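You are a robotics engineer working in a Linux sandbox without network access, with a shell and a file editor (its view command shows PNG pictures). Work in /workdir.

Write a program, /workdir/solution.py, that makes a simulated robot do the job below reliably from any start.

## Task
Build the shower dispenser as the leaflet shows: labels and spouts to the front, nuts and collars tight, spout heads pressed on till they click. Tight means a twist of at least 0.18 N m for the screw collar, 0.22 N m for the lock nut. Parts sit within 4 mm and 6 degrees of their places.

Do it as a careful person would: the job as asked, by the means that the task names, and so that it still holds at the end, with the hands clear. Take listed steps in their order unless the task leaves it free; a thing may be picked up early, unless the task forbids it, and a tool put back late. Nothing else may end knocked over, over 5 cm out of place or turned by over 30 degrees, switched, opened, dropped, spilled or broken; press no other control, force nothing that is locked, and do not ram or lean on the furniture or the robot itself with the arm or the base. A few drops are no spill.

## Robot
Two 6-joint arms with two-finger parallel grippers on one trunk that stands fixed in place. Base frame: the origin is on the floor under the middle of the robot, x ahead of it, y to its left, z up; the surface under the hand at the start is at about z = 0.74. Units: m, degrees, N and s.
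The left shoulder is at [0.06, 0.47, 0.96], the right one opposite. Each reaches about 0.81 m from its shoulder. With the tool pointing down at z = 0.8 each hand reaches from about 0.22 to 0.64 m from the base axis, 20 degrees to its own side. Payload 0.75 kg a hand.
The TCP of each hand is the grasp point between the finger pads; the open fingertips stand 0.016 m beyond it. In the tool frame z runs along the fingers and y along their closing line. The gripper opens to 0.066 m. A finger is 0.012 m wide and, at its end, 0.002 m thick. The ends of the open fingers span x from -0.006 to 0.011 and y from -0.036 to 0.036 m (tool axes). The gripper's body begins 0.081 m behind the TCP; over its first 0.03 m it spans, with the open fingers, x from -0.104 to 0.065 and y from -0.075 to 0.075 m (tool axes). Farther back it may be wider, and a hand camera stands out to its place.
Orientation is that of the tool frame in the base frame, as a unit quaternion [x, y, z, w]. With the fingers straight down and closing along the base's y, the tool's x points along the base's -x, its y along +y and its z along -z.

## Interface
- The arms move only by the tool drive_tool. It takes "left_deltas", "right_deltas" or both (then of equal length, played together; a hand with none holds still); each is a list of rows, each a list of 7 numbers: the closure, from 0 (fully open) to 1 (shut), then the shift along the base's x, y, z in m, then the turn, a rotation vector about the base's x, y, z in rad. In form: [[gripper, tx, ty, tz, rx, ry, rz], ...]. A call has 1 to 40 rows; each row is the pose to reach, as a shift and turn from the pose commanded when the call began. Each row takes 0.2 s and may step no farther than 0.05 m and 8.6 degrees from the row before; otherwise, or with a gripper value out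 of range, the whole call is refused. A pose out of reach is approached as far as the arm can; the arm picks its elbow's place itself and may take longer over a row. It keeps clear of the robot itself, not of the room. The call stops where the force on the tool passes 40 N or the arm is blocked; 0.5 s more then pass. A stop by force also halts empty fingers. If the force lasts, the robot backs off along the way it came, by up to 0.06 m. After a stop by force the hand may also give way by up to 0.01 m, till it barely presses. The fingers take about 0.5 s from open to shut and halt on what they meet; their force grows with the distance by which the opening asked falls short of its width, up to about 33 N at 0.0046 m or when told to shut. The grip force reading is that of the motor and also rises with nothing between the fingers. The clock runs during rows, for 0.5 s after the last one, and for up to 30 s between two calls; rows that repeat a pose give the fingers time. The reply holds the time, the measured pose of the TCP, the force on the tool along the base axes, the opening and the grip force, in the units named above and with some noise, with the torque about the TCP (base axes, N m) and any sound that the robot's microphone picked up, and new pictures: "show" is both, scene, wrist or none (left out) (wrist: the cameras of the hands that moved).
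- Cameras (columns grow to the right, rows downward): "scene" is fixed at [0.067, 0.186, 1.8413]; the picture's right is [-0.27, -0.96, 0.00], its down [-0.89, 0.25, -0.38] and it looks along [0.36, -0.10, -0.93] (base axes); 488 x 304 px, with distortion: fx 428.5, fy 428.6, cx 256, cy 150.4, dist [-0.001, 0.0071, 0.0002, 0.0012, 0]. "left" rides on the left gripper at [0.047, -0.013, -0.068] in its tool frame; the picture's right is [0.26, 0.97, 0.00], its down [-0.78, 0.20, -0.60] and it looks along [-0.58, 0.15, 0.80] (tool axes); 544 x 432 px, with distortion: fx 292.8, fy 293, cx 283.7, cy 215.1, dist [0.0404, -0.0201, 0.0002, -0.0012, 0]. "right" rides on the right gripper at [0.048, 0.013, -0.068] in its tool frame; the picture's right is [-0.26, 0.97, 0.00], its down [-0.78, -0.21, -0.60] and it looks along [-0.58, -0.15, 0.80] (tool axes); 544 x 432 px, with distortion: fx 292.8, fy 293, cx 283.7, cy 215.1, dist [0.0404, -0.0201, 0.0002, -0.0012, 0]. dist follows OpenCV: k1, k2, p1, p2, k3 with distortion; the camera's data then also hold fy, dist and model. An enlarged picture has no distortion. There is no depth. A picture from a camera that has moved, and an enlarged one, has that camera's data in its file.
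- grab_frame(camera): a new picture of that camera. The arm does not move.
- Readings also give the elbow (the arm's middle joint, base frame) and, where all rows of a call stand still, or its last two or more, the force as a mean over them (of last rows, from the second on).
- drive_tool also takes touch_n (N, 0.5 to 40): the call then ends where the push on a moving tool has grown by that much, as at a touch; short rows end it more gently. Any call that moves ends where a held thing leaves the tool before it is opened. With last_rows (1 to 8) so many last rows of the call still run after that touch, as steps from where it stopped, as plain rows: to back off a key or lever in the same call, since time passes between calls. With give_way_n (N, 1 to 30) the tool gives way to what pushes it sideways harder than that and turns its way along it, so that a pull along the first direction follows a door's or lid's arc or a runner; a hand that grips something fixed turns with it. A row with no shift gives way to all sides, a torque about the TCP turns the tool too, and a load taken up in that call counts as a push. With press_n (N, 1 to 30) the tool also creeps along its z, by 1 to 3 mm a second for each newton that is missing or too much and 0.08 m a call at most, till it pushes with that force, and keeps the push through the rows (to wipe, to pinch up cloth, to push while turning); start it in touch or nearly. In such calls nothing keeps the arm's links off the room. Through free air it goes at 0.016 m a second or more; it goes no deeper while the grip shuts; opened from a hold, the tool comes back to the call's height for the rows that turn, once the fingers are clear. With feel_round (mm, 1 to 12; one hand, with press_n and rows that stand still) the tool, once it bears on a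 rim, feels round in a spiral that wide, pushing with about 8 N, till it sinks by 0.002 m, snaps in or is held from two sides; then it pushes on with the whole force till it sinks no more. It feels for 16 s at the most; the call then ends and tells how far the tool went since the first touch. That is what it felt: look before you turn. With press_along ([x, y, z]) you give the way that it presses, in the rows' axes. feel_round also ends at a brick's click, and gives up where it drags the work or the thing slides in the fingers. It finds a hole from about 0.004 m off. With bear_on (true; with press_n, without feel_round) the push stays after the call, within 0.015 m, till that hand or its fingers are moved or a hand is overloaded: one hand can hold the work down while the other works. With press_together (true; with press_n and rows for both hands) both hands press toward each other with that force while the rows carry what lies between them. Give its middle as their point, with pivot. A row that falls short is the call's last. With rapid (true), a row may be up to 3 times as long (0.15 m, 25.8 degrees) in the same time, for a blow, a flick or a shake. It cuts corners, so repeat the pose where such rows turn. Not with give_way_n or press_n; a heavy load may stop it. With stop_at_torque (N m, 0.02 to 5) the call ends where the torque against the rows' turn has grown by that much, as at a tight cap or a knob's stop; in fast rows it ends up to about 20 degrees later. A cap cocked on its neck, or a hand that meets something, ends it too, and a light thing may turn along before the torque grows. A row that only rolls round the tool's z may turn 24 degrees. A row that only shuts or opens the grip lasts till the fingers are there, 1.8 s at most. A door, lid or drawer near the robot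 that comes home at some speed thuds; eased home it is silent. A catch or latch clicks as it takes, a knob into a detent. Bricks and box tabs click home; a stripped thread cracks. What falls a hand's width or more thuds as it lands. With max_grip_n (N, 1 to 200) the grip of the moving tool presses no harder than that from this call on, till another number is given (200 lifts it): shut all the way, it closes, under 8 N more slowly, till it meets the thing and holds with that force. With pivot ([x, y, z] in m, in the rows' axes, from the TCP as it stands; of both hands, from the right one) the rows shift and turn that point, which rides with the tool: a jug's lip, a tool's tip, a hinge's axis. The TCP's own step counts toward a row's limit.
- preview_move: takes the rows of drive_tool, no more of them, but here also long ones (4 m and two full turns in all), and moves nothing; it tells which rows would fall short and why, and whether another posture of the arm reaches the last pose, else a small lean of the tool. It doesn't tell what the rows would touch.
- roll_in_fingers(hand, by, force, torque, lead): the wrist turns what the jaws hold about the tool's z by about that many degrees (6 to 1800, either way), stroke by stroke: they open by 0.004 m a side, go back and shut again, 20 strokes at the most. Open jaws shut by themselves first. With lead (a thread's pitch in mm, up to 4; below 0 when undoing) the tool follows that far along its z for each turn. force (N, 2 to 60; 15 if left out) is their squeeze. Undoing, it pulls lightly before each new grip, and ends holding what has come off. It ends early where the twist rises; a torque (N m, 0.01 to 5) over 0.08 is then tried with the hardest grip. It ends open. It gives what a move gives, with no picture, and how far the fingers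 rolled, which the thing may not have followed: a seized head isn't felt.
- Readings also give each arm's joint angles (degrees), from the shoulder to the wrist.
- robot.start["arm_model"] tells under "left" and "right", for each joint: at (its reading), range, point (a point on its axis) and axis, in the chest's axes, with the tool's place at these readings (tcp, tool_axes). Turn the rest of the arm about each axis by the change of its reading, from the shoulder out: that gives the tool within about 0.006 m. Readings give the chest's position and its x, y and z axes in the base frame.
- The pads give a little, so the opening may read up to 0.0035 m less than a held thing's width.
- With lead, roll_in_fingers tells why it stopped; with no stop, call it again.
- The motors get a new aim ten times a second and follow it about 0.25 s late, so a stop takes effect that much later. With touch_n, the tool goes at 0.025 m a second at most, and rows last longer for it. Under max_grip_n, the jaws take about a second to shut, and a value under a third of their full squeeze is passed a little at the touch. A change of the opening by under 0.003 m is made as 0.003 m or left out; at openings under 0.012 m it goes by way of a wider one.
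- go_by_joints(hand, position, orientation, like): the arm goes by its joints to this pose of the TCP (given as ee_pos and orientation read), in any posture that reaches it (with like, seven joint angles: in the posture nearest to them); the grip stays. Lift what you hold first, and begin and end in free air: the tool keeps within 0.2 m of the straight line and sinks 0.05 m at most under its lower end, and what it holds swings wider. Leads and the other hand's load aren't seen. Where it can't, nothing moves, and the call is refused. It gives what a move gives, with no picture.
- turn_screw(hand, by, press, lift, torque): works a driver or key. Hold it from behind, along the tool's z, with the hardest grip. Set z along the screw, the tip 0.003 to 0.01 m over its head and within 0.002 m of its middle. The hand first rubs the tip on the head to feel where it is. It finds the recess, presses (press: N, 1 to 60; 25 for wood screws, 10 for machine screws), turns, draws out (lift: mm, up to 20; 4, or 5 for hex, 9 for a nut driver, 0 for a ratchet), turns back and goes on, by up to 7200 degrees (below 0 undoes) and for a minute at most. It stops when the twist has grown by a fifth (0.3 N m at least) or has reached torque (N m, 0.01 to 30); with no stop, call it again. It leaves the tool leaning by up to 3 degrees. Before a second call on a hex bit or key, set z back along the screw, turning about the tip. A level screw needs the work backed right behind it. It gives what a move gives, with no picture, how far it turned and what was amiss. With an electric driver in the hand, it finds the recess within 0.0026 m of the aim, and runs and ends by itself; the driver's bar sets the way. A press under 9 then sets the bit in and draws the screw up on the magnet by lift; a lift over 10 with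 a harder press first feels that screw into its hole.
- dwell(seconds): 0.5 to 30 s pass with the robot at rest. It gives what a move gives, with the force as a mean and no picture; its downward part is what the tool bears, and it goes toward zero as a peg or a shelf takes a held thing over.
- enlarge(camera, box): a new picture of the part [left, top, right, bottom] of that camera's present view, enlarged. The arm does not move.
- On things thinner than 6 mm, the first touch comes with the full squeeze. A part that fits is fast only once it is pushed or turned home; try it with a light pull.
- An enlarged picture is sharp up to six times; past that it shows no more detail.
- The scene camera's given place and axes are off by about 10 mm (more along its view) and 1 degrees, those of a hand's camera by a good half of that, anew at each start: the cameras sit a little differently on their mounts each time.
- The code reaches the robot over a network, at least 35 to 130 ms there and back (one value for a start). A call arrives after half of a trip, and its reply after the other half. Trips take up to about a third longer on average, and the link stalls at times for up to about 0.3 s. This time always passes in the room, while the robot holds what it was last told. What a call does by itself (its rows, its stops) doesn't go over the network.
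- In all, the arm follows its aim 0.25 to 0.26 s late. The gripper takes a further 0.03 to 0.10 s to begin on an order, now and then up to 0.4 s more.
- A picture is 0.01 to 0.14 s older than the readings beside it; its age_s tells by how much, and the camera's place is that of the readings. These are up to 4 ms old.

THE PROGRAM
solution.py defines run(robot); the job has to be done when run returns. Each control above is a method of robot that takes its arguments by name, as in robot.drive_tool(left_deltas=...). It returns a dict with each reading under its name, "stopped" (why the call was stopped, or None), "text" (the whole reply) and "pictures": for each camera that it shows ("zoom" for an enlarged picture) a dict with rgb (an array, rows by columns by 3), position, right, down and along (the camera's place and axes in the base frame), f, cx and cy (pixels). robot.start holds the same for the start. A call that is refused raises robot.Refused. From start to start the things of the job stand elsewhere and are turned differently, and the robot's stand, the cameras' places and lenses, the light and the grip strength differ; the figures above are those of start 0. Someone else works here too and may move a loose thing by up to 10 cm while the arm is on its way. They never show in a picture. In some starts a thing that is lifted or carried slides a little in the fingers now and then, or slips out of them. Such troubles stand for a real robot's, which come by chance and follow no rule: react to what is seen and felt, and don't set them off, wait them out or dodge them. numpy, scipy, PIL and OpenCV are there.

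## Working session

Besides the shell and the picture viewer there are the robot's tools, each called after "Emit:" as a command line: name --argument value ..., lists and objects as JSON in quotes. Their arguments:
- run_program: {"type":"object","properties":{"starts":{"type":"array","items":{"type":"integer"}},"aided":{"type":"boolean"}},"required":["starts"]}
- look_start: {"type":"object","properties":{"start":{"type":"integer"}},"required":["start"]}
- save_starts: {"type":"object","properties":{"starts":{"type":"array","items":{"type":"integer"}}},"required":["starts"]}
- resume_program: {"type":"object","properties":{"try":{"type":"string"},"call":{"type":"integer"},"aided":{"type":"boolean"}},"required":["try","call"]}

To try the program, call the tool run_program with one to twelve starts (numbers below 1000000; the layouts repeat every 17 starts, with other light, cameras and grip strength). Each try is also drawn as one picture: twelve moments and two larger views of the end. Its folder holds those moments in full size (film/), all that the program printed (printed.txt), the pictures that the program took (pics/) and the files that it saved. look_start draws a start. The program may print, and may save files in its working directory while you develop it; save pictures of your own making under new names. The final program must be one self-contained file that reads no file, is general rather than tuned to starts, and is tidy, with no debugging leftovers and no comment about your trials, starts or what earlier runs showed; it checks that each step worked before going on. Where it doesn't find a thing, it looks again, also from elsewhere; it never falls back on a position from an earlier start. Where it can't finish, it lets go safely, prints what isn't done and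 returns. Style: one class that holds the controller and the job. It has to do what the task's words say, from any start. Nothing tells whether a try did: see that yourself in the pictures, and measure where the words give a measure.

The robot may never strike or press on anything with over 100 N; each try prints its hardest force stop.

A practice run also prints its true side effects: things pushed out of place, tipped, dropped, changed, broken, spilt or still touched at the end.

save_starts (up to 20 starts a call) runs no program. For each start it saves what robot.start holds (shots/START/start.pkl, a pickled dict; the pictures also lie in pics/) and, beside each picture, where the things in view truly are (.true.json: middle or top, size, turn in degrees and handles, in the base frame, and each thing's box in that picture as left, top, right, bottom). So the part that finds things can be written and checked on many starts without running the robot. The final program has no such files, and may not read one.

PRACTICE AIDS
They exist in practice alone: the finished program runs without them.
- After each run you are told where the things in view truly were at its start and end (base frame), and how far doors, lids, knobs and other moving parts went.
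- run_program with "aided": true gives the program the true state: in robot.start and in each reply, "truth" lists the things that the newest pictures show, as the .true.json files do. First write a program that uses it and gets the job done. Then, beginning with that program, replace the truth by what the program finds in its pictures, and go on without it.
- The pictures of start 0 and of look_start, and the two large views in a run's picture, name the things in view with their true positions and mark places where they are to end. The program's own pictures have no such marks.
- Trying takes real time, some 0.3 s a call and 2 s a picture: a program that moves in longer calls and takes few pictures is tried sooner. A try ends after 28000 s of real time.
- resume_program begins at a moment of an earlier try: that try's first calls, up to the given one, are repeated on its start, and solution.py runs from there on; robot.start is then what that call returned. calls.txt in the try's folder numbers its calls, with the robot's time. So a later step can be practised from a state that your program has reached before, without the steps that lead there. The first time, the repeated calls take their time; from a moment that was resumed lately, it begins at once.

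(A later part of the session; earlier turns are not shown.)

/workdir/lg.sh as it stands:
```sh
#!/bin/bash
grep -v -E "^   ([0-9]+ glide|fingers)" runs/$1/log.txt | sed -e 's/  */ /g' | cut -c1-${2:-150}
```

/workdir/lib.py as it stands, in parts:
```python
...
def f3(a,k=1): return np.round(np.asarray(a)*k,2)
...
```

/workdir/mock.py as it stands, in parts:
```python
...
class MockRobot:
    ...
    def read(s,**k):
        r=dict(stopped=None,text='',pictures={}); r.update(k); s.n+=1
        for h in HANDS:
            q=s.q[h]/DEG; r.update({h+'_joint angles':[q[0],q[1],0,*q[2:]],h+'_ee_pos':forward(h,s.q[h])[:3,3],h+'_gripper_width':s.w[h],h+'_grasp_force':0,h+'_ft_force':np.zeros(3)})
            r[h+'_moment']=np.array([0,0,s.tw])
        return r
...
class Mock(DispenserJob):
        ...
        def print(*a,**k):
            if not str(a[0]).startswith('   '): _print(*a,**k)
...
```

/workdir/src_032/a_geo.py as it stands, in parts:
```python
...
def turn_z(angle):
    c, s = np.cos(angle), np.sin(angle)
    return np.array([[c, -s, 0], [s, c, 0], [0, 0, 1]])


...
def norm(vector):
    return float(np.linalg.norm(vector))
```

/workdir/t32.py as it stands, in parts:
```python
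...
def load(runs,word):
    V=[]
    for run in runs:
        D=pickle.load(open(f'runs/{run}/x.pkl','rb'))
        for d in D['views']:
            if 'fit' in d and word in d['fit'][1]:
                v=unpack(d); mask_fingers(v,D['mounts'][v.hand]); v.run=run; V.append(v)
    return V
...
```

```bash
cd /workdir && bash lg.sh 037_start111 170 | sed -n '/CARRY spout/,$p' | grep -v MARK; echo; bash lg.sh 037_start115 170 | sed -n '/CARRY body wash flask/,/CARRY conditioner/p' | grep -v MARK | awk 'NR<32 || /CARRY|INSERT|RESULT/'
```

```text
CARRY spout head r g27 lean0 az165>165 c7.7 span to [-145.18 -109.46 0. ]
 fit#143 spout head rest share 0.69 n141 [ 0.4 -0.61 0.28 0.01 0. -0.21] true-est [48.5 71. 0.9] yaw 16 tilt 0
 fit#144 spout head rest share 0.72 n143 [-0.02 -0.12 0.05 0.02 -0.01 0.15] true-est [48.6 71.1 0.9] yaw 16 tilt 0
 fit#145 spout head held share 0.62 n125 [ 0.31 0.05 -0.01 0.02 0.02 -0.75] true-est [ 49.4 71.5 -10.7] yaw 17 tilt 0
 fit#146 spout head held share 0.65 n124 [ 0.38 0.08 -0.06 -0. 0.16 -0.89] true-est [ 49.4 71.5 -10.6] yaw 17 tilt 0
 fit#147 spout head held share 0.55 n124 [-0.03 0.09 -0.09 -0.03 -0.01 -0.03] true-est [ 3.2 -152.6 -11.4] yaw 107 tilt 0
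 fit#148 spout head held share 0.55 n123 [-0.03 0.09 -0.15 -0.03 -0.11 -0.04] true-est [ 3.2 -152.6 -11.4] yaw 107 tilt 0
 TAP 1 stuck 0.1 at [-0.55 1.07 0.3 0.31 0.03] true-est [ 1.6 -152.9 1.3] yaw 107 tilt 0
 INSERTED spout head taps 1
 fit#149 spout head rest share 0.65 n141 [-0.54 0.99 0.45 0.03 -0. -0.01] true-est [ 1.6 -153. 1. ] yaw 107 tilt 0
 RESULT spout head [-0.54 0.99 0.45 0. 0. -0.01] true-est [ 1.6 -153. 1. ] yaw 107 tilt 0
CARRY spout head l g27 lean30 az15>15 c2.4 span to [ 0. 72. 160.3]
 fit#150 spout head rest share 0.63 n148 [ 0.21 1.41 -0.5 -0. -0.02 -0.45] true-est [ 0.1 -152.5 1.6] yaw 107 tilt 0
 fit#151 spout head rest share 0.53 n147 [-0.1 -0.1 0.16 0.04 -0.03 0.83] true-est [ 0.5 -152.6 1.4] yaw 106 tilt 0
 fit#152 spout head held share 0.39 n121 [-0.6 0.12 -0.54 -0.02 0.12 -0.47] true-est [ 1. -152.8 -8.1] yaw 107 tilt 0
 fit#153 spout head held share 0.50 n120 [-2.2 0.14 0.42 0.01 -4.2 -2.7 ] true-est [ 0.5 -153.9 -8. ] yaw 109 tilt 0
 fit#154 spout head held share 0.49 n119 [-0.17 0.12 0.02 0.04 0.25 0.14] true-est [-126.8 -315.3 -182.7] yaw 7 tilt 0
 fit#155 spout head held share 0.50 n120 [-0.36 0.13 0.15 0.03 0.47 0.36] true-est [-126.6 -315.2 -182.9] yaw 7 tilt 0
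 TAP 1 stuck 0.8 at [ 1.65 -0.1 -0.14 -0.53 -0.07] true-est [-127.5 -316.1 -164.2] yaw 7 tilt 0
 INSERTED spout head taps 1
 HEARD snap
 fit#156 spout head rest share 0.60 n149 [ 0.6 0.68 -1.3 0.02 -0. 1.71] true-est [-126.6 -316.4 -157.5] yaw 6 tilt 0
 RESULT spout head [ 0.6 0.68 -1.3 0. 0. 1.71] true-est [-126.6 -316.4 -157.5] yaw 6 tilt 0
CARRY spout head r g27 lean50 az15>15 c3.6 span to [ 0. 0. 160.3]
 fit#157 spout head rest share 0.57 n148 [-1.11 -0.99 0.26 0.02 -0.08 0.11] true-est [2.6 5.3 1.4] yaw 0 tilt 0
 fit#158 spout head rest share 0.53 n149 [ 0.05 0.03 -0.24 -0.03 -0.07 -0.29] true-est [2.5 5.2 1.7] yaw 0 tilt 0
 fit#159 spout head held share 0.43 n110 [-0.73 0.04 0.57 0.04 -0.59 -0.34] true-est [2.9 5.1 1. ] yaw 0 tilt 1
 fit#160 spout head held share 0.52 n108 [-1.64 0.14 0.82 0.07 -1.22 -0.73] true-est [3.7 4.8 0.9] yaw 1 tilt 1
 fit#161 spout head held share 0.49 n108 [0.06 0.13 0.02 0.04 0.24 0.12] true-est [-1.2 5.4 0.6] yaw 0 tilt 1
 fit#162 spout head held share 0.50 n113 [-1.26 0.19 0.78 0.03 -2.72 -1.1 ] true-est [-0.2 5.2 0.7] yaw 2 tilt 1
 TAP 1 stuck 6.2 at [ 1.73 2.75 0.56 -1.11 0.33] true-est [-1.5 5.2 0.6] yaw 1 tilt 0
 TAP 2 stuck 1.1 at [-0.21 0.1 -0.11 -0.76 0.66] true-est [-1.6 5.8 0.6] yaw 1 tilt 0
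 INSERTED spout head taps 2
 HEARD snap
 fit#163 spout head rest share 0.61 n147 [ 0.21 0.16 -0.67 0.01 0.06 4.06] true-est [-4. 4.6 0.9] yaw 0 tilt 1
 RESULT spout head [-0.03 0.38 -0.67 0. 0. 4.06] true-est [-4. 4.6 0.9] yaw 0 tilt 1
CARRY spout head l g27 lean30 az330>330 c2.0 span to [ 0. 0. 160.3]
 fit#164 spout head rest share 0.64 n148 [ 0.27 -0.64 -0.63 0.03 0.01 0.82] true-est [-4.3 5.4 1.5] yaw 0 tilt 1
 fit#165 spout head rest share 0.53 n148 [ 1.05 -0.22 -0.02 0.01 0.01 -0.01] true-est [-5.3 5.6 1.5] yaw 0 tilt 1
 fit#166 spout head held share 0.39 n118 [-0.38 0.44 0.16 0.01 0.84 -0.1 ] true-est [-5.1 6. 3.1] yaw 0 tilt 2
 fit#167 spout head held share 0.51 n117 [-2.34 0.31 1.77 0.03 -2.22 1.32] true-est [-3.6 5.8 2.2] yaw -1 tilt 2
 HEARD pop
 fit#168 spout head held share 0.53 n117 [-0.09 0.31 0.09 0.03 -0.18 0.05] true-est [-3.4 5.6 1.3] yaw -1 tilt 3
 fit#169 spout head held share 0.53 n117 [-0.09 0.32 0.09 0.02 -0.24 0.09] true-est [-3.4 5.6 1.3] yaw -1 tilt 3
 TAP 1 stuck 6.2 at [ 2.83 -2.13 -0.88 -1.1 -0.13] true-est [-2.6 5.8 0.6] yaw -1 tilt 2
 TAP 2 stuck 4.3 at [ 2.24 -0.84 -0.55 -0.74 0.34] true-est [-3. 5.7 1.4] yaw -1 tilt 5
 TAP 3 stuck 1.2 at [ 2.91 -0.6 -0.25 -0.68 0.2 ] true-est [-3.7 5.4 3.5] yaw -1 tilt 9
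 INSERTED spout head taps 3
 HEARD snap
 fit#170 spout head rest share 0.41 n148 [ 0.26 1.8 -0.49 0. 0. -2.96] true-est [-3.3 6.6 1.7] yaw -3 tilt 1
 RESULT spout head [ 0.3 1.34 -0.49 0. 0. -2.96] true-est [-3.3 6.6 1.7] yaw -3 tilt 1
CARRY spout head r g27 lean-40 az180>180 c3.0 span to [ 0. -72. 160.3]
 fit#171 spout head rest share 0.78 n138 [-0.51 -0.05 0.26 0. 0. -0.07] true-est [0.7 3.9 0.8] yaw 0 tilt 0
 fit#172 spout head rest share 0.79 n130 [-0. -0.43 -0.09 0.01 -0.01 -0.1 ] true-est [0.6 4.3 0.9] yaw 0 tilt 0
 fit#173 spout head held share 0.86 n103 [-1.21 -0.01 0.28 -0.03 0.29 -0.13] true-est [0.9 3.8 0.9] yaw 1 tilt 0
 fit#174 spout head held share 0.88 n103 [-1.19 0. 0.43 -0.03 0.79 -0.16] true-est [0.8 3.8 0.9] yaw 1 tilt 0
 fit#175 spout head held share 0.80 n103 [-0.18 0. 0.08 -0.02 0.15 -0.1 ] true-est [-2.3 4.9 0.3] yaw 0 tilt 0
 fit#176 spout head held share 0.80 n103 [-0.16 0. 0.16 -0.01 0.45 -0.12] true-est [-2.3 4.9 0.3] yaw 0 tilt 0
 TAP 1 stuck 0.8 at [ 0.51 0.57 0.21 -0.4 0.02] true-est [-2.4 5.2 -0.2] yaw 0 tilt 2
 INSERTED spout head taps 1
 HEARD snap
 fit#177 spout head rest share 0.75 n138 [ 0.38 1.42 -0.46 0.01 0.02 1.7 ] true-est [-2.3 4.8 0.6] yaw 1 tilt 1
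 RESULT spout head [ 0.38 1.42 -0.46 0. 0. 1.7 ] true-est [-2.3 4.8 0.7] yaw 1 tilt 1
DONE 1176 2996

CARRY body wash flask l g48 lean-25 az90>90 c2.2 span to [ -0. -72. 6.]
 fit#38 body wash flask rest share 0.58 n185 [ 0.44 0.26 -0.28 0.13 -0. 0.41] true-est [ 5.3 -1.2 -1.1] yaw -1 tilt 0
 fit#39 body wash flask rest share 0.55 n113 [ 0.14 -0.6 -0.19 0.04 0.06 -0.63] true-est [ 5.3 -0.7 -0.9] yaw 0 tilt 0
 fit#40 body wash flask held share 0.54 n68 [-0.63 0.28 0.02 -0.26 -0.11 -0.09] true-est [ 5.2 -1.2 -0.7] yaw 0 tilt 0
 fit#41 body wash flask held share 0.57 n66 [-0.27 -0.11 1.15 0.07 -0.94 -0.11] true-est [ 4.6 -1.6 -1.8] yaw 0 tilt 0
 fit#42 body wash flask held share 0.23 n68 [ 0.54 0.2 -0.1 -0.07 0.14 0.04] true-est [ 2.7 -0.9 -14. ] yaw 0 tilt 1
 fit#43 body wash flask held share 0.33 n67 [-4.74 -0.04 1.33 0.02 0.03 -0.15] true-est [ 2.4 4.4 -15.5] yaw 0 tilt 1
 TAP 1 stuck 16.3 at [ 1.19 -3.65 -0.72 -0.17 0.32] true-est [ 2.4 2.9 -15.8] yaw 0 tilt 3
 TAP 2 stuck 16.8 at [-0.72 -0.47 -0.13 0.03 0.28] true-est [ 2. 1.4 -15.4] yaw 0 tilt 4
 TAP 3 stuck 15.4 at [ 0.96 -6.37 -0.96 -0.31 0.54] true-est [ 1.7 3.3 -14.9] yaw 0 tilt 1
 TAP 4 stuck 16.3 at [ 1.24 -3.52 -1.01 -0.16 0.23] true-est [ 2.3 2.4 -15.8] yaw 0 tilt 3
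 TAP 5 stuck 15.4 at [ 1. -6.54 -1.34 -0.56 -0.03] true-est [ 2. 4.1 -14.9] yaw 0 tilt 1
 TAP 6 stuck 15.3 at [ 1.16 -4.81 -0.87 -0.19 -0.25] true-est [ 2.4 2.9 -14.8] yaw 0 tilt 2
 fit#44 body wash flask held share 0.18 n68 [-0.18 0.07 -0.47 -0.01 -0.44 -0.03] true-est [ 3.1 2. -15. ] yaw 0 tilt 3
 fit#45 body wash flask held share 0.26 n73 [ 1.85 -0.02 -6.98 0.02 2.57 -0.08] true-est [ 3. 1.2 -8.5] yaw 0 tilt 3
 TAP 7 stuck 16.3 at [ 0.74 -0.44 -0.5 -0.23 0.08] true-est [ 1.9 1.9 -14.8] yaw 0 tilt 4
 TAP 8 stuck 16.1 at [ 1.36 -3.33 -0.55 -0.27 0.32] true-est [ 2.3 2.7 -15.6] yaw 0 tilt 3
 TAP 9 stuck 15.8 at [ 1.59 -3.48 -0.82 -0.03 0.28] true-est [ 1.8 2.6 -15.3] yaw 0 tilt 3
 TAP 10 stuck 15.7 at [-0.19 -2.93 -0.71 -0.12 0.46] true-est [ 1.7 2.2 -15.2] yaw 0 tilt 3
 TAP 11 stuck 15.6 at [ 1.21 -4.01 -0.31 -0.01 -0.21] true-est [ 2.2 2.7 -15.1] yaw 0 tilt 2
 TAP 12 stuck 15.9 at [ 1.04 -2.31 -1. -0.08 -0.09] true-est [ 2.4 2.2 -14.4] yaw 0 tilt 4
 fit#46 body wash flask held share 0.22 n68 [-0.69 0.14 0.51 -0.06 -0.52 -0.02] true-est [ 2.8 1.3 -15.4] yaw 0 tilt 5
 fit#47 body wash flask held share 0.21 n70 [ 0.81 -0.11 -4.65 0.06 3.71 -0.05] true-est [ 2.6 1.5 -10.3] yaw 0 tilt 5
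 TAP 13 stuck 15.6 at [ 1.26 -3.48 -0.88 -0.22 0.17] true-est [ 2.4 2.5 -15. ] yaw 0 tilt 3
 TAP 14 stuck 15.1 at [ 0.57 -4.73 -1.18 -0.11 0.46] true-est [ 1.9 3.4 -14.6] yaw 0 tilt 2
 TAP 15 stuck 15.4 at [ 0.13 -2.11 -0.41 0.09 0.16] true-est [ 2.1 1.7 -13.9] yaw 0 tilt 3
 TAP 16 stuck 15.2 at [ 1.26 -2.68 -0.75 -0.1 0.05] true-est [ 2.2 1.9 -14.7] yaw 0 tilt 3
 TAP 17 stuck 15.0 at [ 0.23 -4.68 -1. -0.31 -0.02] true-est [ 2.5 2.6 -14.4] yaw 0 tilt 2
 TAP 18 stuck 14.4 at [ 1.29 -5.28 -0.99 0.01 -0.15] true-est [ 2. 3.2 -13.9] yaw 0 tilt 1
 fit#48 body wash flask held share 0.20 n67 [ 0. -0.19 -0.52 0.12 -0.26 -0.12] true-est [ 1.8 2.2 -14.1] yaw 0 tilt 3
 fit#49 body wash flask held share 0.19 n68 [-1.24 -0.07 3.6 0.05 -1.14 -0.1 ] true-est [ 1.9 3. -18.3] yaw 0 tilt 3
 INSERTED body wash flask taps 1
CARRY body wash flask l g48 lean25 az270>270 c2.3 span to [ -0. -72. 6.]
 INSERTED body wash flask taps 25
 RESULT body wash flask [-0.63 0.76 -0.27 0. 0. -0.35] true-est [ 3. -2.7 -0.2] yaw 0 tilt 0
CARRY conditioner flask l g48 lean5 az270>270 c1.6 span to [0. 0. 6.]
```

View /workdir/runs/037_start111/film.png

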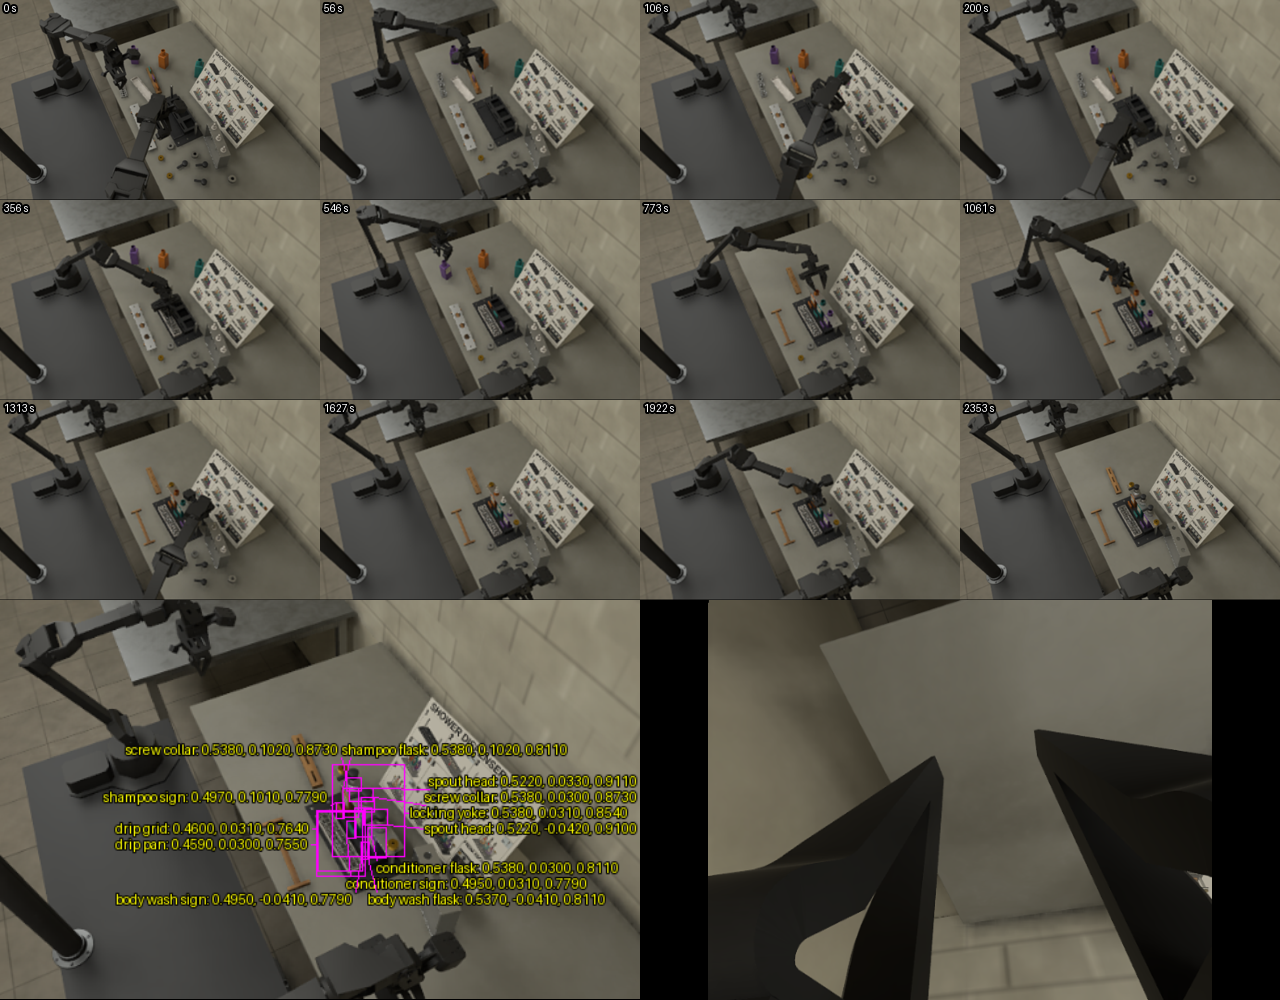

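```bash
cd /workdir && cat > cs.py <<'E'
import sys,re
# cs.py RUN pattern-index : print compact carry
run=sys.argv[1]; txt=open(f'/workdir/runs/{run}/log.txt').read().split('== MARK')
for k in sys.argv[2].split(','):
    for b in txt:
        if b.startswith(' c%02d'%int(k)):
            for l in b.splitlines():
                if re.match(r'   (\d+ glide|fingers|tw)',l) and len(sys.argv)<4: continue
                l=re.sub(r' +',' ',l); l=re.sub(r'(fit#\d+) [a-z ]+ (rest|held) share',r'\1 \2',l).replace('true-est','TE')
                print(l[:140])
E
grep -n CARRY runs/037_start115/log.txt | cat -n | sed -n 6,8p | cut -c1-100; python3 cs.py 037_start115 6 | head -24;  grep CARRY runs/037_start116/log.txt | cat -n | sed -n 8,10p| cut -c1-100; python3 cs.py 037_start116 8 | head -20; python3 cs.py 037_start108 16,18
```

```text
     6	165:CARRY body wash flask l g48 lean-25 az90>90 c2.2 span  to [ -0. -72.   6.]
     7	442:CARRY body wash flask l g48 lean25 az270>270 c2.3 span  to [ -0. -72.   6.]
     8	648:CARRY conditioner flask l g48 lean5 az270>270 c1.6 span  to [0. 0. 6.]
 c06 463 real 1197 cpu 85 sim 681
CARRY body wash flask l g48 lean25 az270>270 c2.3 span to [ -0. -72. 6.]
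 fit#56 rest 0.64 n130 [-0.68 0.56 0.54 -0. 0.09 -0.58] TE [ 5. -2.4 -0.8] yaw 0 tilt 0
 fit#57 rest 0.58 n130 [ 0.42 -0.04 0.01 -0.02 0.07 -0.17] TE [ 4.7 -2.2 -0.8] yaw 0 tilt 0
 fit#58 held 0.54 n113 [-0.17 -0.08 -0.24 -0. -0.07 0.04] TE [ 4.4 -1.8 -0.2] yaw -1 tilt 0
 fit#59 held 0.54 n114 [-0.18 -0.08 1.21 0.02 -0.09 0.1 ] TE [ 4.4 -1.7 -1.6] yaw -1 tilt 0
 fit#60 held 0.28 n111 [ 0.06 -0.1 -1.14 -0.19 -0.24 0.11] TE [ 2. -1.3 -10.2] yaw -1 tilt 2
 fit#61 held 0.28 n106 [-0.1 -0.02 -9.79 -0.24 1.13 0.18] TE [ 1.9 -2. -1.5] yaw -1 tilt 2
 TAP 1 stuck 11.8 at [ 2.09 -2.55 -0.59 -0.2 0.32] TE [ 1.5 -1.1 -11.3] yaw 0 tilt 1
 TAP 2 stuck 11.3 at [ 1.65 -1.64 -0.49 -0.46 0.34] TE [ 2.2 -1.9 -11.8] yaw 0 tilt 0
 TAP 3 stuck 11.6 at [ 1.35 -1.92 -0.25 -0.12 0.38] TE [ 2.2 -1.3 -11.1] yaw 0 tilt 1
 TAP 4 stuck 11.2 at [ 1.87 -1.86 -0.67 -0.36 0.25] TE [ 1.9 -1.8 -11.7] yaw 0 tilt 0
 TAP 5 stuck 11.3 at [ 0.73 -2.44 -0.61 -0.29 0.08] TE [ 2. -1.2 -11.8] yaw 0 tilt 0
 TAP 6 stuck 11.3 at [ 1.34 -2.98 -0.61 0.11 -0.17] TE [ 1.9 -1.7 -10.8] yaw 0 tilt 1
 fit#62 held 0.36 n113 [ 0.12 -0.14 -0.18 -0.14 0.61 0.1 ] TE [ 3. -1.9 -11. ] yaw 0 tilt 1
 fit#63 held 0.40 n107 [ 0.1 -0.08 -5.66 -0.11 2.2 0.1 ] TE [ 2.9 -2.5 -5.6] yaw 0 tilt 1
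 TAP 7 stuck 10.8 at [ 0.98 -2.33 -0.76 -0.27 -0.09] TE [ 2.7 -1.5 -11.3] yaw 0 tilt 0
 TAP 8 stuck 11.0 at [-0.04 -1.53 -0.29 -0.06 0.26] TE [ 2.5 -1.7 -11.5] yaw 0 tilt 0
 TAP 9 stuck 10.8 at [ 0.98 -2.71 -0.91 0. 0.3 ] TE [ 2.4 -1.3 -11.3] yaw 0 tilt 0
 TAP 10 stuck 10.9 at [ 0.21 -1.51 -0.57 -0.44 0.23] TE [ 2.7 -2.1 -11.4] yaw 0 tilt 0
 TAP 11 stuck 10.8 at [ 0.93 -2.26 -0.31 0.1 -0.17] TE [ 2.3 -2. -10.3] yaw 0 tilt 1
 TAP 12 stuck 10.8 at [ 1.23 -0.44 -0.73 -0.11 -0.14] TE [ 2.3 -2.4 -11.3] yaw 0 tilt 0
 fit#64 held 0.40 n112 [-0.24 -0.07 0.24 -0.03 0.25 0.1 ] TE [ 2.2 -1.9 -11.6] yaw 0 tilt 0
 fit#65 held 0.42 n108 [-0.22 -0.07 -5.84 -0.06 0.43 0.12] TE [ 2.2 -2. -5.5] yaw 0 tilt 0
     8	CARRY body wash flask l g48 lean-20 az270>270 c8.4 span  to [-209.29  209.47    0.  ]
     9	CARRY body wash flask r g48 lean20 az180>180 c2.2 span  to [  0. -72.   6.]
    10	CARRY conditioner flask l g48 lean-40 az180>180 c4.8 span  to [0. 0. 6.]
 c08 348 real 1105 cpu 110 sim 647
CARRY body wash flask r g48 lean20 az180>180 c2.2 span to [ 0. -72. 6.]
 fit#59 rest 0.56 n133 [ 4.05 -1.79 -1.86 0.03 0.05 2.26] TE [6.8 0.5 1.8] yaw -2 tilt 0
 fit#60 rest 0.49 n147 [-0.28 0.48 -1.48 0.12 -0.01 0.01] TE [6.4 0.2 3.2] yaw -2 tilt 0
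 fit#61 held 0.48 n125 [ 0.49 0.58 0.67 0.22 -0. -0.18] TE [ 6.2 -1.4 3.1] yaw -2 tilt 0
 fit#62 held 0.45 n123 [ 0.24 0.46 -0.45 0.05 0.71 -0.27] TE [ 6.1 -0.9 4.2] yaw -2 tilt 0
 fit#63 held 0.52 n125 [-0.31 0.4 0.07 0.02 0.33 -0.04] TE [ 3.3 -2.8 -2. ] yaw -2 tilt 1
 fit#64 held 0.51 n123 [-0.32 0.41 0.06 0.03 0.34 -0.02] TE [ 3.3 -2.8 -2. ] yaw -2 tilt 1
 TAP 1 stuck 29.5 at [ 2.89 1.29 0.63 -0.31 -0.18] TE [ 1.4 -2.9 -1. ] yaw -1 tilt 4
 TAP 2 stuck 27.7 at [ 5.47 2.16 0.81 -0.99 -0.31] TE [-0.4 -3.6 -0.2] yaw 0 tilt 7
 TAP 3 stuck 26.9 at [ 4.29 1.07 0.85 -0.63 0.08] TE [-0.6 -3.4 -0.4] yaw 0 tilt 11
 TAP 4 stuck 25.8 at [ 5.68 2.69 0.66 -0.59 -0.2 ] TE [-2. -3.3 -0.2] yaw 0 tilt 13
 TAP 5 stuck 26.4 at [ 2.41 0.97 0.64 -0.27 -0.46] TE [-2.1 -2.6 0.1] yaw 0 tilt 13
 TAP 6 stuck 25.5 at [ 4.56 0.3 0.68 -0.44 -0.42] TE [-2.1 -2.9 1. ] yaw 0 tilt 14
 fit#65 held 0.23 n126 [-0.1 -0.02 0.57 0.1 -0. 0.02] TE [-1.8 -3.4 0. ] yaw 0 tilt 14
 fit#66 held 0.28 n147 [-0.22 0.04 0.42 -0.03 -9.44 0.01] TE [ 1.7 -3.4 -0.1] yaw 0 tilt 14
 TAP 7 stuck 25.7 at [ 4.44 1.7 0.52 -0.59 -0.28] TE [-1.8 -3.4 0.8] yaw 0 tilt 14
 TAP 8 stuck 26.3 at [ 1.76 -0.13 0.49 -0.53 0.07] TE [-1.2 -3.6 0.2] yaw 0 tilt 12
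 TAP 9 stuck 25.5 at [ 3.18 1.36 0.62 -0.23 0.28] TE [-2. -3. 1.] yaw 0 tilt 13
 TAP 10 stuck 26.2 at [ 1.16 0.53 0.32 -0.41 -0.04] TE [-1.7 -3.5 0.3] yaw 0 tilt 12
 c16 697 real 2264 cpu 157 sim 1542
CARRY screw collar l g34 lean20 az285>22.5 c5.0 span 150.0 to [ 0. 72. 124.]
 fit#116 rest 0.45 n157 [ 0.12 -1.52 0.62 0.01 0.01 -0. ] TE [1. 1.1 0.1] yaw 2 tilt 0
 fit#117 rest 0.41 n156 [-0.36 0.75 1.02 -0.03 -0.03 0. ] TE [ 1.5 0.5 -0.9] yaw 2 tilt 0
 fit#118 held 0.50 n114 [-1.32 -0.01 0.47 -0.03 0.02 -0. ] TE [ 1.9 -0. -2. ] yaw 2 tilt 0
 fit#119 held 0.60 n114 [-1.84 -0.09 0.91 -0. 0.22 0. ] TE [ 2.2 -0.4 -2.4] yaw 2 tilt 0
 fit#120 held 0.67 n114 [-0.03 -0.09 -0.05 0.03 -0.06 0. ] TE [ 1. -1. -0.6] yaw 2 tilt 0
 fit#121 held 0.67 n114 [-0.03 -0.09 -0.05 0.03 -0.08 0. ] TE [ 1. -1. -0.6] yaw 2 tilt 0
 TAP 1 stuck 9.0 at [ 3.2 -2.87 -1.18 -0.4 97.25] TE [ 1.3 -0.6 -0.4] yaw 2 tilt 1
 TAP 2 stuck 8.9 at [ 2.11 -1.87 -1.04 -0.38 97.66] TE [ 1.4 -0.6 0.7] yaw 2 tilt 1
 TAP 3 stuck 8.3 at [ 4.04 -2.01 -1.59 -0.03 97.35] TE [ 1.5 -0.6 0.4] yaw 1 tilt 3
 TAP 4 stuck 9.3 at [ 2.62 -0.89 -1.16 -0.16 97.58] TE [ 0.9 -0.6 0.4] yaw 1 tilt 3
 TAP 5 stuck 5.8 at [ 3.7 -2.76 -1.01 -0.58 97.06] TE [ 0.8 -0.7 0.8] yaw 1 tilt 2
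 TAP 6 stuck 8.4 at [ 3.24 -0.27 -1.24 -0.23 97.1 ] TE [ 1.2 -0.3 0.3] yaw 1 tilt 3
 fit#122 held 0.45 n97 [ 0.42 -0.02 0.35 -0.04 0.24 0. ] TE [ 0.6 -0.8 0.4] yaw 1 tilt 3
 fit#123 held 0.58 n96 [ 0.2 -0.1 0.67 0.05 2.97 -0.32] TE [ 0.9 -0.6 0.1] yaw 2 tilt 3
 TAP 7 stuck 8.4 at [ 1.92 -1.94 -1.4 -0.45 97.05] TE [ 0.6 -0.6 0.2] yaw 1 tilt 4
 TAP 8 stuck 9.9 at [ 3.42 -2.74 -0.69 -0.25 97.55] TE [ 1. -0.7 -0.3] yaw 2 tilt 3
 TAP 9 stuck 8.1 at [ 2.01 0.04 -1.56 -0.11 97.58] TE [ 0.5 -0.6 0.6] yaw 0 tilt 2
 TAP 10 stuck 9.1 at [ 3.51 -3.13 -1.28 -0.66 97.43] TE [ 1. -0.4 0.6] yaw 0 tilt 1
 TAP 11 stuck 6.4 at [ 4.55 -0.46 -1.05 -0.26 97.09] TE [ 0.9 -1. 1.3] yaw 0 tilt 6
 TAP 12 stuck 9.6 at [ 2.24 -0.78 -1.18 -0.47 96.85] TE [ 0.3 -0.7 1.1] yaw 0 tilt 6
 fit#124 held 0.25 n98 [ 0.02 -0.04 0.21 0.02 -0.03 0. ] TE [ 1.6 -0.9 1.1] yaw 0 tilt 6
 fit#125 held 0.60 n94 [ 0.08 -0.08 1.23 0.01 6.52 -0.1 ] TE [ 1.8 -0.8 0. ] yaw 0 tilt 6
 TAP 13 stuck 0.4 at [ 1.35 -1.2 -0.15 -0.16 97.47] TE [ 1. -0.2 0.3] yaw 0 tilt 0
 INSERTED screw collar taps 13
 fit#126 rest 0.47 n127 [-0.24 0.84 1.78 0.03 -0.02 -0. ] TE [ 2.1 -0.1 -1.9] yaw 0 tilt 0
 RESULT screw collar [-0.8 -0.34 1.78 0. 0. 97.5 ] TE [ 2.1 -0.1 -1.9] yaw 0 tilt 0
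 c18 916 real 2762 cpu 179 sim 1969
CARRY screw collar r g34 lean20 az105>105.0 c5.3 span 105.0 to [ 0. -72. 124.]
 fit#134 rest 0.56 n155 [-0.6 -0.19 0.33 0.02 0.04 -0. ] TE [1.5 0.7 1.1] yaw 6 tilt 0
 fit#135 rest 0.49 n154 [-0.27 -0.4 0.11 0.02 -0.02 -0. ] TE [1.8 1.1 1. ] yaw 6 tilt 0
 fit#136 held 0.67 n112 [ 0.21 -0.02 -0.13 0.02 -0.23 0. ] TE [1.4 1.2 1.5] yaw 6 tilt 0
 fit#137 held 0.67 n112 [ 0.24 -0.02 -0.15 0.02 -0.29 0.01] TE [1.4 1.2 1.5] yaw 6 tilt 0
 fit#138 held 0.74 n112 [ 0.05 -0.06 -0.15 -0.04 -0.03 0. ] TE [ 1.5 1.2 -0.1] yaw 6 tilt 0
 fit#139 held 0.74 n112 [ 0.06 -0.06 -0.16 -0.04 -0.04 0. ] TE [ 1.5 1.2 -0. ] yaw 6 tilt 0
 TAP 1 stuck 7.6 at [ 0.65 2.33 0.87 -0.29 -0.2 ] TE [1.6 0.4 0.1] yaw 5 tilt 6
 TAP 2 stuck 6.3 at [ 1.2 3.29 1.29 -0.38 -0.11] TE [1.1 0.5 0.4] yaw 3 tilt 9
 TAP 3 stuck 6.7 at [ 2.2 0.58 0.56 -0.42 -0.05] TE [ 1.1 0.1 -0. ] yaw 2 tilt 10
 TAP 4 stuck 6.2 at [ 1.68 3.49 1.08 -0.5 -0.33] TE [0.6 0.2 0.4] yaw 3 tilt 10
 TAP 5 stuck 6.2 at [-0.04 2.92 1.08 -0.69 -0.23] TE [ 1.4 -0.2 0.4] yaw 3 tilt 10
 TAP 6 stuck 5.9 at [ 2.67 2.13 0.93 -0.44 -0.62] TE [ 1.6 -0.4 0.7] yaw 3 tilt 10
 fit#140 held 0.29 n94 [ 0.34 0.06 -0.01 0.01 0.26 -0. ] TE [ 1.7 -0. -0.1] yaw 3 tilt 11
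 fit#141 held 0.67 n96 [-0.03 -0.02 0.64 0.16 10.24 -3.57] TE [ 1.4 0.8 -0.8] yaw 6 tilt 11
 TAP 7 stuck 9.6 at [-0.14 3.91 0.78 -0.34 -0.42] TE [1.4 0.8 0. ] yaw 6 tilt 1
 TAP 8 stuck 9.4 at [ 0.13 0.68 0.92 -0.08 0.23] TE [1.1 1. 0.2] yaw 6 tilt 1
 TAP 9 stuck 0.7 at [ 0.48 0.06 -0.11 0.29 -0.13] TE [ 0.7 0.5 -0.1] yaw 7 tilt 1
 INSERTED screw collar taps 9
 fit#142 rest 0.56 n115 [-1.03 -1.41 0.83 -0.03 -0.01 -0. ] TE [ 1.4 0.6 -1. ] yaw 6 tilt 0
 RESULT screw collar [-0.17 -1.09 0.83 0. 0. 0. ] TE [ 1.4 0.7 -1. ] yaw 6 tilt 0
```

```bash
cd /workdir && cat > t53.py <<'E'
exec(open('/workdir/devjob.py').read())
import re,collections
R=collections.defaultdict(list)
for run in sorted(_g.glob('runs/%s_start*'%sys.argv[1])):
    D=pickle.load(open(run+'/x.pkl','rb')); rec={c[0]:c for c in D['rec']}
    txt=open(run+'/log.txt').read().split('== MARK')[1:]
    last=[c for c in D['rec'] if c[3].get('truth')][-1]
    # true base offset from yoke/pan/flasks at the end
    C=[t['centre'] for c in D['rec'][-400:] for t in c[3].get('truth') or [] if t['name']=='conditioner flask']
    mid=np.round((np.array(C[-1][:2])-[.038,0])/.01)*.01+[.038,0]
    for b in txt:
        m=re.search(r'CARRY (.*) (l|r) g(\d+) lean(-?\d+) az([\d.]+)>([\d.]+) .* to \[(.*)\]',b); to=np.array(m[7].split(),float)
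        if to[2]==0 or 'INSERTED' not in b: continue
        g=re.search(r'(\d+) glide\* z',b); n=int(g[1])-1
        gl=re.findall(r'(\d+) glide z\S+ miss \[(.*?)\]',b[:g.start()+3]); em=np.array(gl[-1][1].split(),float)
        T=[t for t in rec[n][3].get('truth') or [] if t['name']==m[1]]
        want=np.r_[mid+to[:2]*MM]
        if not T: continue
        t=min(T,key=lambda t:norm(t['centre'][:2]-want)); c=np.array(t['centre'][:2])
        if 'head' in m[1]: c=c+turn_z((t['yaw']+90)*DEG)[:2,0]*.01625
        miss=(c-want)*1e3
        if norm(miss)>15: continue
        az=float(m[6])*DEG; loc=turn_z(-az)[:2,:2]@(miss-em[:2])
        taps=int(re.search(r'taps (\d+)',b)[1])
        R[m[1].split()[-1]].append((run[-3:],m[2],int(m[3]),int(m[4]),round(az/DEG),*np.round(miss,1),*np.round(em[:2],1),*np.round(loc,1),t['tilt'],taps))
for k,L in R.items():
    A=np.array([l[5:] for l in L],float); print(k,len(L),'true miss rms',f3(np.sqrt((A[:,:2]**2).mean(0))),'ctrl',f3(np.sqrt((A[:,2:4]**2).mean(0))),'est err tool mean',f3(A[:,4:6].mean(0)),'sd',f3(A[:,4:6].std(0)),'first-tap',f3((A[:,-1]==1).mean()))
    if len(sys.argv)>2 and k in sys.argv[2]:
        for l in L: print('   ',*l)
E
python3 t53.py 037 flask,head,sign
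```

```text
pan 9 true miss rms [0.77 0.75] ctrl [0.8  0.53] est err tool mean [0.17 0.04] sd [0.67 0.45] first-tap 0.89
grid 9 true miss rms [0.74 1.2 ] ctrl [0.73 0.84] est err tool mean [ 0.71 -0.34] sd [0.61 0.37] first-tap 0.89
sign 29 true miss rms [0.93 0.81] ctrl [0.7  0.65] est err tool mean [ 0.14 -0.16] sd [0.54 0.54] first-tap 0.45
    108 l 5 -5 90 0.0 1.0 -0.0 1.5 -0.5 -0.1 0 3
    108 l 5 0 270 0.0 0.0 -0.0 0.4 0.4 0.0 0 2
    108 l 5 0 270 0.0 -0.0 -0.2 -0.0 -0.0 0.2 0 6
    109 l 5 -40 90 1.0 -1.0 -0.2 -0.6 -0.4 -1.2 0 5
    109 l 5 -20 90 0.0 1.0 -0.3 0.9 0.1 -0.3 0 1
    109 l 5 -5 90 1.0 -1.0 0.5 -0.1 -0.9 -0.5 0 2
    110 l 5 -10 90 0.0 -0.0 0.1 0.1 -0.1 0.1 0 2
    110 r 5 -5 270 0.0 0.0 -0.4 -0.0 -0.0 0.4 0 1
    110 l 5 25 270 0.0 0.0 0.2 0.2 0.2 -0.2 0 1
    110 l 5 -10 90 0.0 -0.0 0.5 0.0 -0.0 0.5 0 1
    111 l 5 50 270 -0.0 0.0 1.1 -0.4 -0.4 -1.1 0 1
    111 l 5 25 270 2.0 0.0 1.8 -0.8 -0.8 0.2 1 3
    111 l 5 -10 90 3.0 -0.0 2.1 -0.1 0.1 -0.9 1 2
    112 l 5 45 270 0.0 0.0 0.6 -0.0 -0.1 -0.6 0 1
    112 l 5 -20 90 -1.0 0.0 -0.0 -0.5 0.5 1.0 1 1
    112 l 5 -5 90 0.0 1.0 0.3 0.4 0.6 0.3 0 1
    113 l 5 -15 90 0.0 1.0 -0.5 0.1 0.9 -0.5 2 2
    113 l 5 0 90 1.0 0.0 0.9 -0.2 0.2 -0.1 0 3
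    113 l 5 0 270 0.0 -0.0 -0.4 0.3 0.3 0.4 0 5
    114 l 5 -40 90 1.0 1.0 1.0 0.1 0.9 -0.0 0 2
    114 l 5 -20 90 -1.0 1.0 -0.7 1.0 -0.0 0.3 0 1
    114 l 5 -5 90 1.0 -1.0 0.7 -1.7 0.7 -0.3 0 1
    115 l 5 -15 90 0.0 2.0 -0.2 0.8 1.2 -0.1 0 1
    115 l 5 0 90 0.0 1.0 -0.1 -0.2 1.2 -0.1 1 1
    115 l 5 0 90 1.0 -0.0 0.7 -0.4 0.4 -0.3 0 2
    116 l 5 -5 90 1.0 -2.0 0.3 -1.5 -0.5 -0.7 0 3
    116 r 5 -10 270 -1.0 -1.0 0.0 -0.4 0.6 -1.0 1 1
    116 l 5 25 270 1.0 0.0 0.2 0.0 0.0 0.8 1 3
    116 l 5 -5 90 1.0 -0.0 0.3 0.4 -0.4 -0.7 0 5
flask 29 true miss rms [0.96 1.02] ctrl [0.67 0.71] est err tool mean [0.42 0.16] sd [0.79 0.46] first-tap 0.83
    108 l 48 -10 90 0.0 0.0 -0.3 0.4 -0.3 -0.3 0 1
    108 l 48 0 90 0.0 1.0 -0.3 0.4 0.6 -0.3 0 1
    108 l 48 0 270 0.0 -1.0 -0.3 0.2 1.2 0.3 0 1
    109 r 48 -40 180 0.0 0.0 0.1 -0.7 0.1 -0.7 1 1
    109 l 48 35 0 3.0 1.0 1.4 0.4 1.6 0.6 1 2
    109 l 48 -15 90 0.0 -0.0 0.4 0.2 -0.2 0.4 0 1
    110 r 48 -30 270 -1.0 0.0 -0.6 0.4 0.4 -0.5 0 1
    110 l 48 35 270 0.0 1.0 0.4 1.2 0.2 -0.3 1 1
    110 l 48 15 270 0.0 -0.0 -0.1 0.5 0.5 0.1 1 1
    111 l 26 -40 120 1.0 -1.0 1.0 -0.8 -0.2 0.1 1 1
    111 l 26 50 15 0.0 0.0 0.0 -0.2 0.0 0.2 1 1
    111 l 48 -15 180 -2.0 -0.0 -1.4 0.7 0.6 0.7 1 1
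    112 l 48 60 270 0.0 0.0 0.5 -0.2 -0.2 -0.5 0 1
    112 l 48 -45 180 0.0 1.0 0.1 0.6 0.1 -0.4 0 1
    112 l 48 -15 90 0.0 -0.0 0.7 -1.0 1.0 0.7 0 1
    113 r 48 -5 270 -1.0 -1.0 -1.6 -1.6 -0.6 0.6 1 1
    113 l 48 10 270 1.0 -1.0 0.2 -0.9 0.1 0.8 0 2
    113 l 48 10 180 -1.0 -1.0 -0.6 0.1 0.4 1.1 1 1
    114 l 26 40 330 1.0 -1.0 -0.2 -0.2 1.5 -0.0 3 2
    114 l 48 -30 180 1.0 0.0 -0.0 0.3 -1.1 0.3 1 1
    114 l 48 -15 90 0.0 1.0 0.4 1.0 -0.0 0.4 0 1
    115 l 48 -25 90 -1.0 4.0 -1.0 1.1 2.9 0.0 4 1
    115 l 48 25 270 0.0 -1.0 0.4 -1.0 0.0 -0.4 2 25
    115 l 48 5 270 1.0 0.0 0.3 0.5 0.5 0.7 0 1
    115 l 48 0 90 0.0 1.0 0.0 -0.1 1.1 0.0 0 1
    116 r 48 20 180 -2.0 0.0 -0.6 0.3 1.4 0.3 1 19
    116 l 48 -40 180 0.0 0.0 0.9 -0.0 0.9 -0.0 0 1
    116 l 48 -15 90 0.0 1.0 -0.1 1.2 -0.2 -0.1 0 1
    116 r 48 -15 180 1.0 -0.0 0.9 0.8 -0.1 0.8 1 1
yoke 8 true miss rms [0.94 0.79] ctrl [0.71 0.43] est err tool mean [0.48 0.2 ] sd [0.62 0.25] first-tap 0.88
insert 21 true miss rms [1.36 1.57] ctrl [1.   1.22] est err tool mean [ 0.55 -0.16] sd [0.84 1.  ] first-tap 0.95
collar 18 true miss rms [0.78 1.05] ctrl [0.51 0.57] est err tool mean [ 0.43 -0.05] sd [0.68 0.69] first-tap 0.61
head 17 true miss rms [1.03 1.08] ctrl [0.48 0.55] est err tool mean [ 0.33 -0.06] sd [0.85 0.86] first-tap 0.76
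    108 l 27 10 330 -0.8 -1.0 -1.3 -0.0 0.9 -0.6 1 1
    108 r 27 20 15 0.2 2.0 0.3 0.6 0.3 1.4 0 1
    109 r 27 -40 210 0.2 -0.0 -0.2 -0.5 -0.7 -0.2 3 1
    109 l 27 20 345 1.2 -0.0 0.3 0.4 1.0 -0.1 1 2
    109 r 27 30 330 0.2 2.0 0.1 1.1 -0.3 0.9 0 1
    110 r 27 0 165 -1.8 1.0 -0.4 0.8 1.3 0.2 1 1
    110 r 27 0 150 -0.8 1.0 -0.4 0.3 0.7 -0.4 1 1
    111 r 27 50 15 1.2 1.0 -0.4 1.4 1.5 -0.8 1 2
    111 l 27 30 330 1.2 -0.6 1.0 -0.2 0.4 -0.2 3 3
    111 r 27 -40 180 -0.8 -1.0 -0.3 -0.2 0.4 0.8 1 1
    112 r 27 -12 150 -0.8 0.0 -0.0 0.1 0.6 0.4 0 1
    112 r 27 0 345 -0.8 0.0 -0.1 0.0 -0.7 -0.2 1 1
    114 l 27 20 0 0.2 -0.0 -0.1 -0.2 0.3 0.2 0 1
    114 r 27 40 0 -0.8 0.6 -0.3 -0.3 -0.4 0.9 1 1
    116 r 27 20 15 2.2 -2.0 -0.1 -0.4 1.8 -2.2 1 3
    116 r 27 -12 150 1.2 -1.0 -0.1 -0.0 -1.6 0.2 0 1
    116 r 27 0 30 0.2 -1.0 -0.6 0.2 0.1 -1.4 0 1
nut 2 true miss rms [0.   0.71] ctrl [0.21 0.14] est err tool mean [ 0.5  -0.35] sd [0.5  0.05] first-tap 1.0
```

```bash
cd /workdir && python3 an.py "[('037_115',[56,57,58,61,63,65]),('037_116',[59,60,61,63,66]),('037_111',[153,160,166,170])]" 5 .58 2 135
```

```text
(no output)
```

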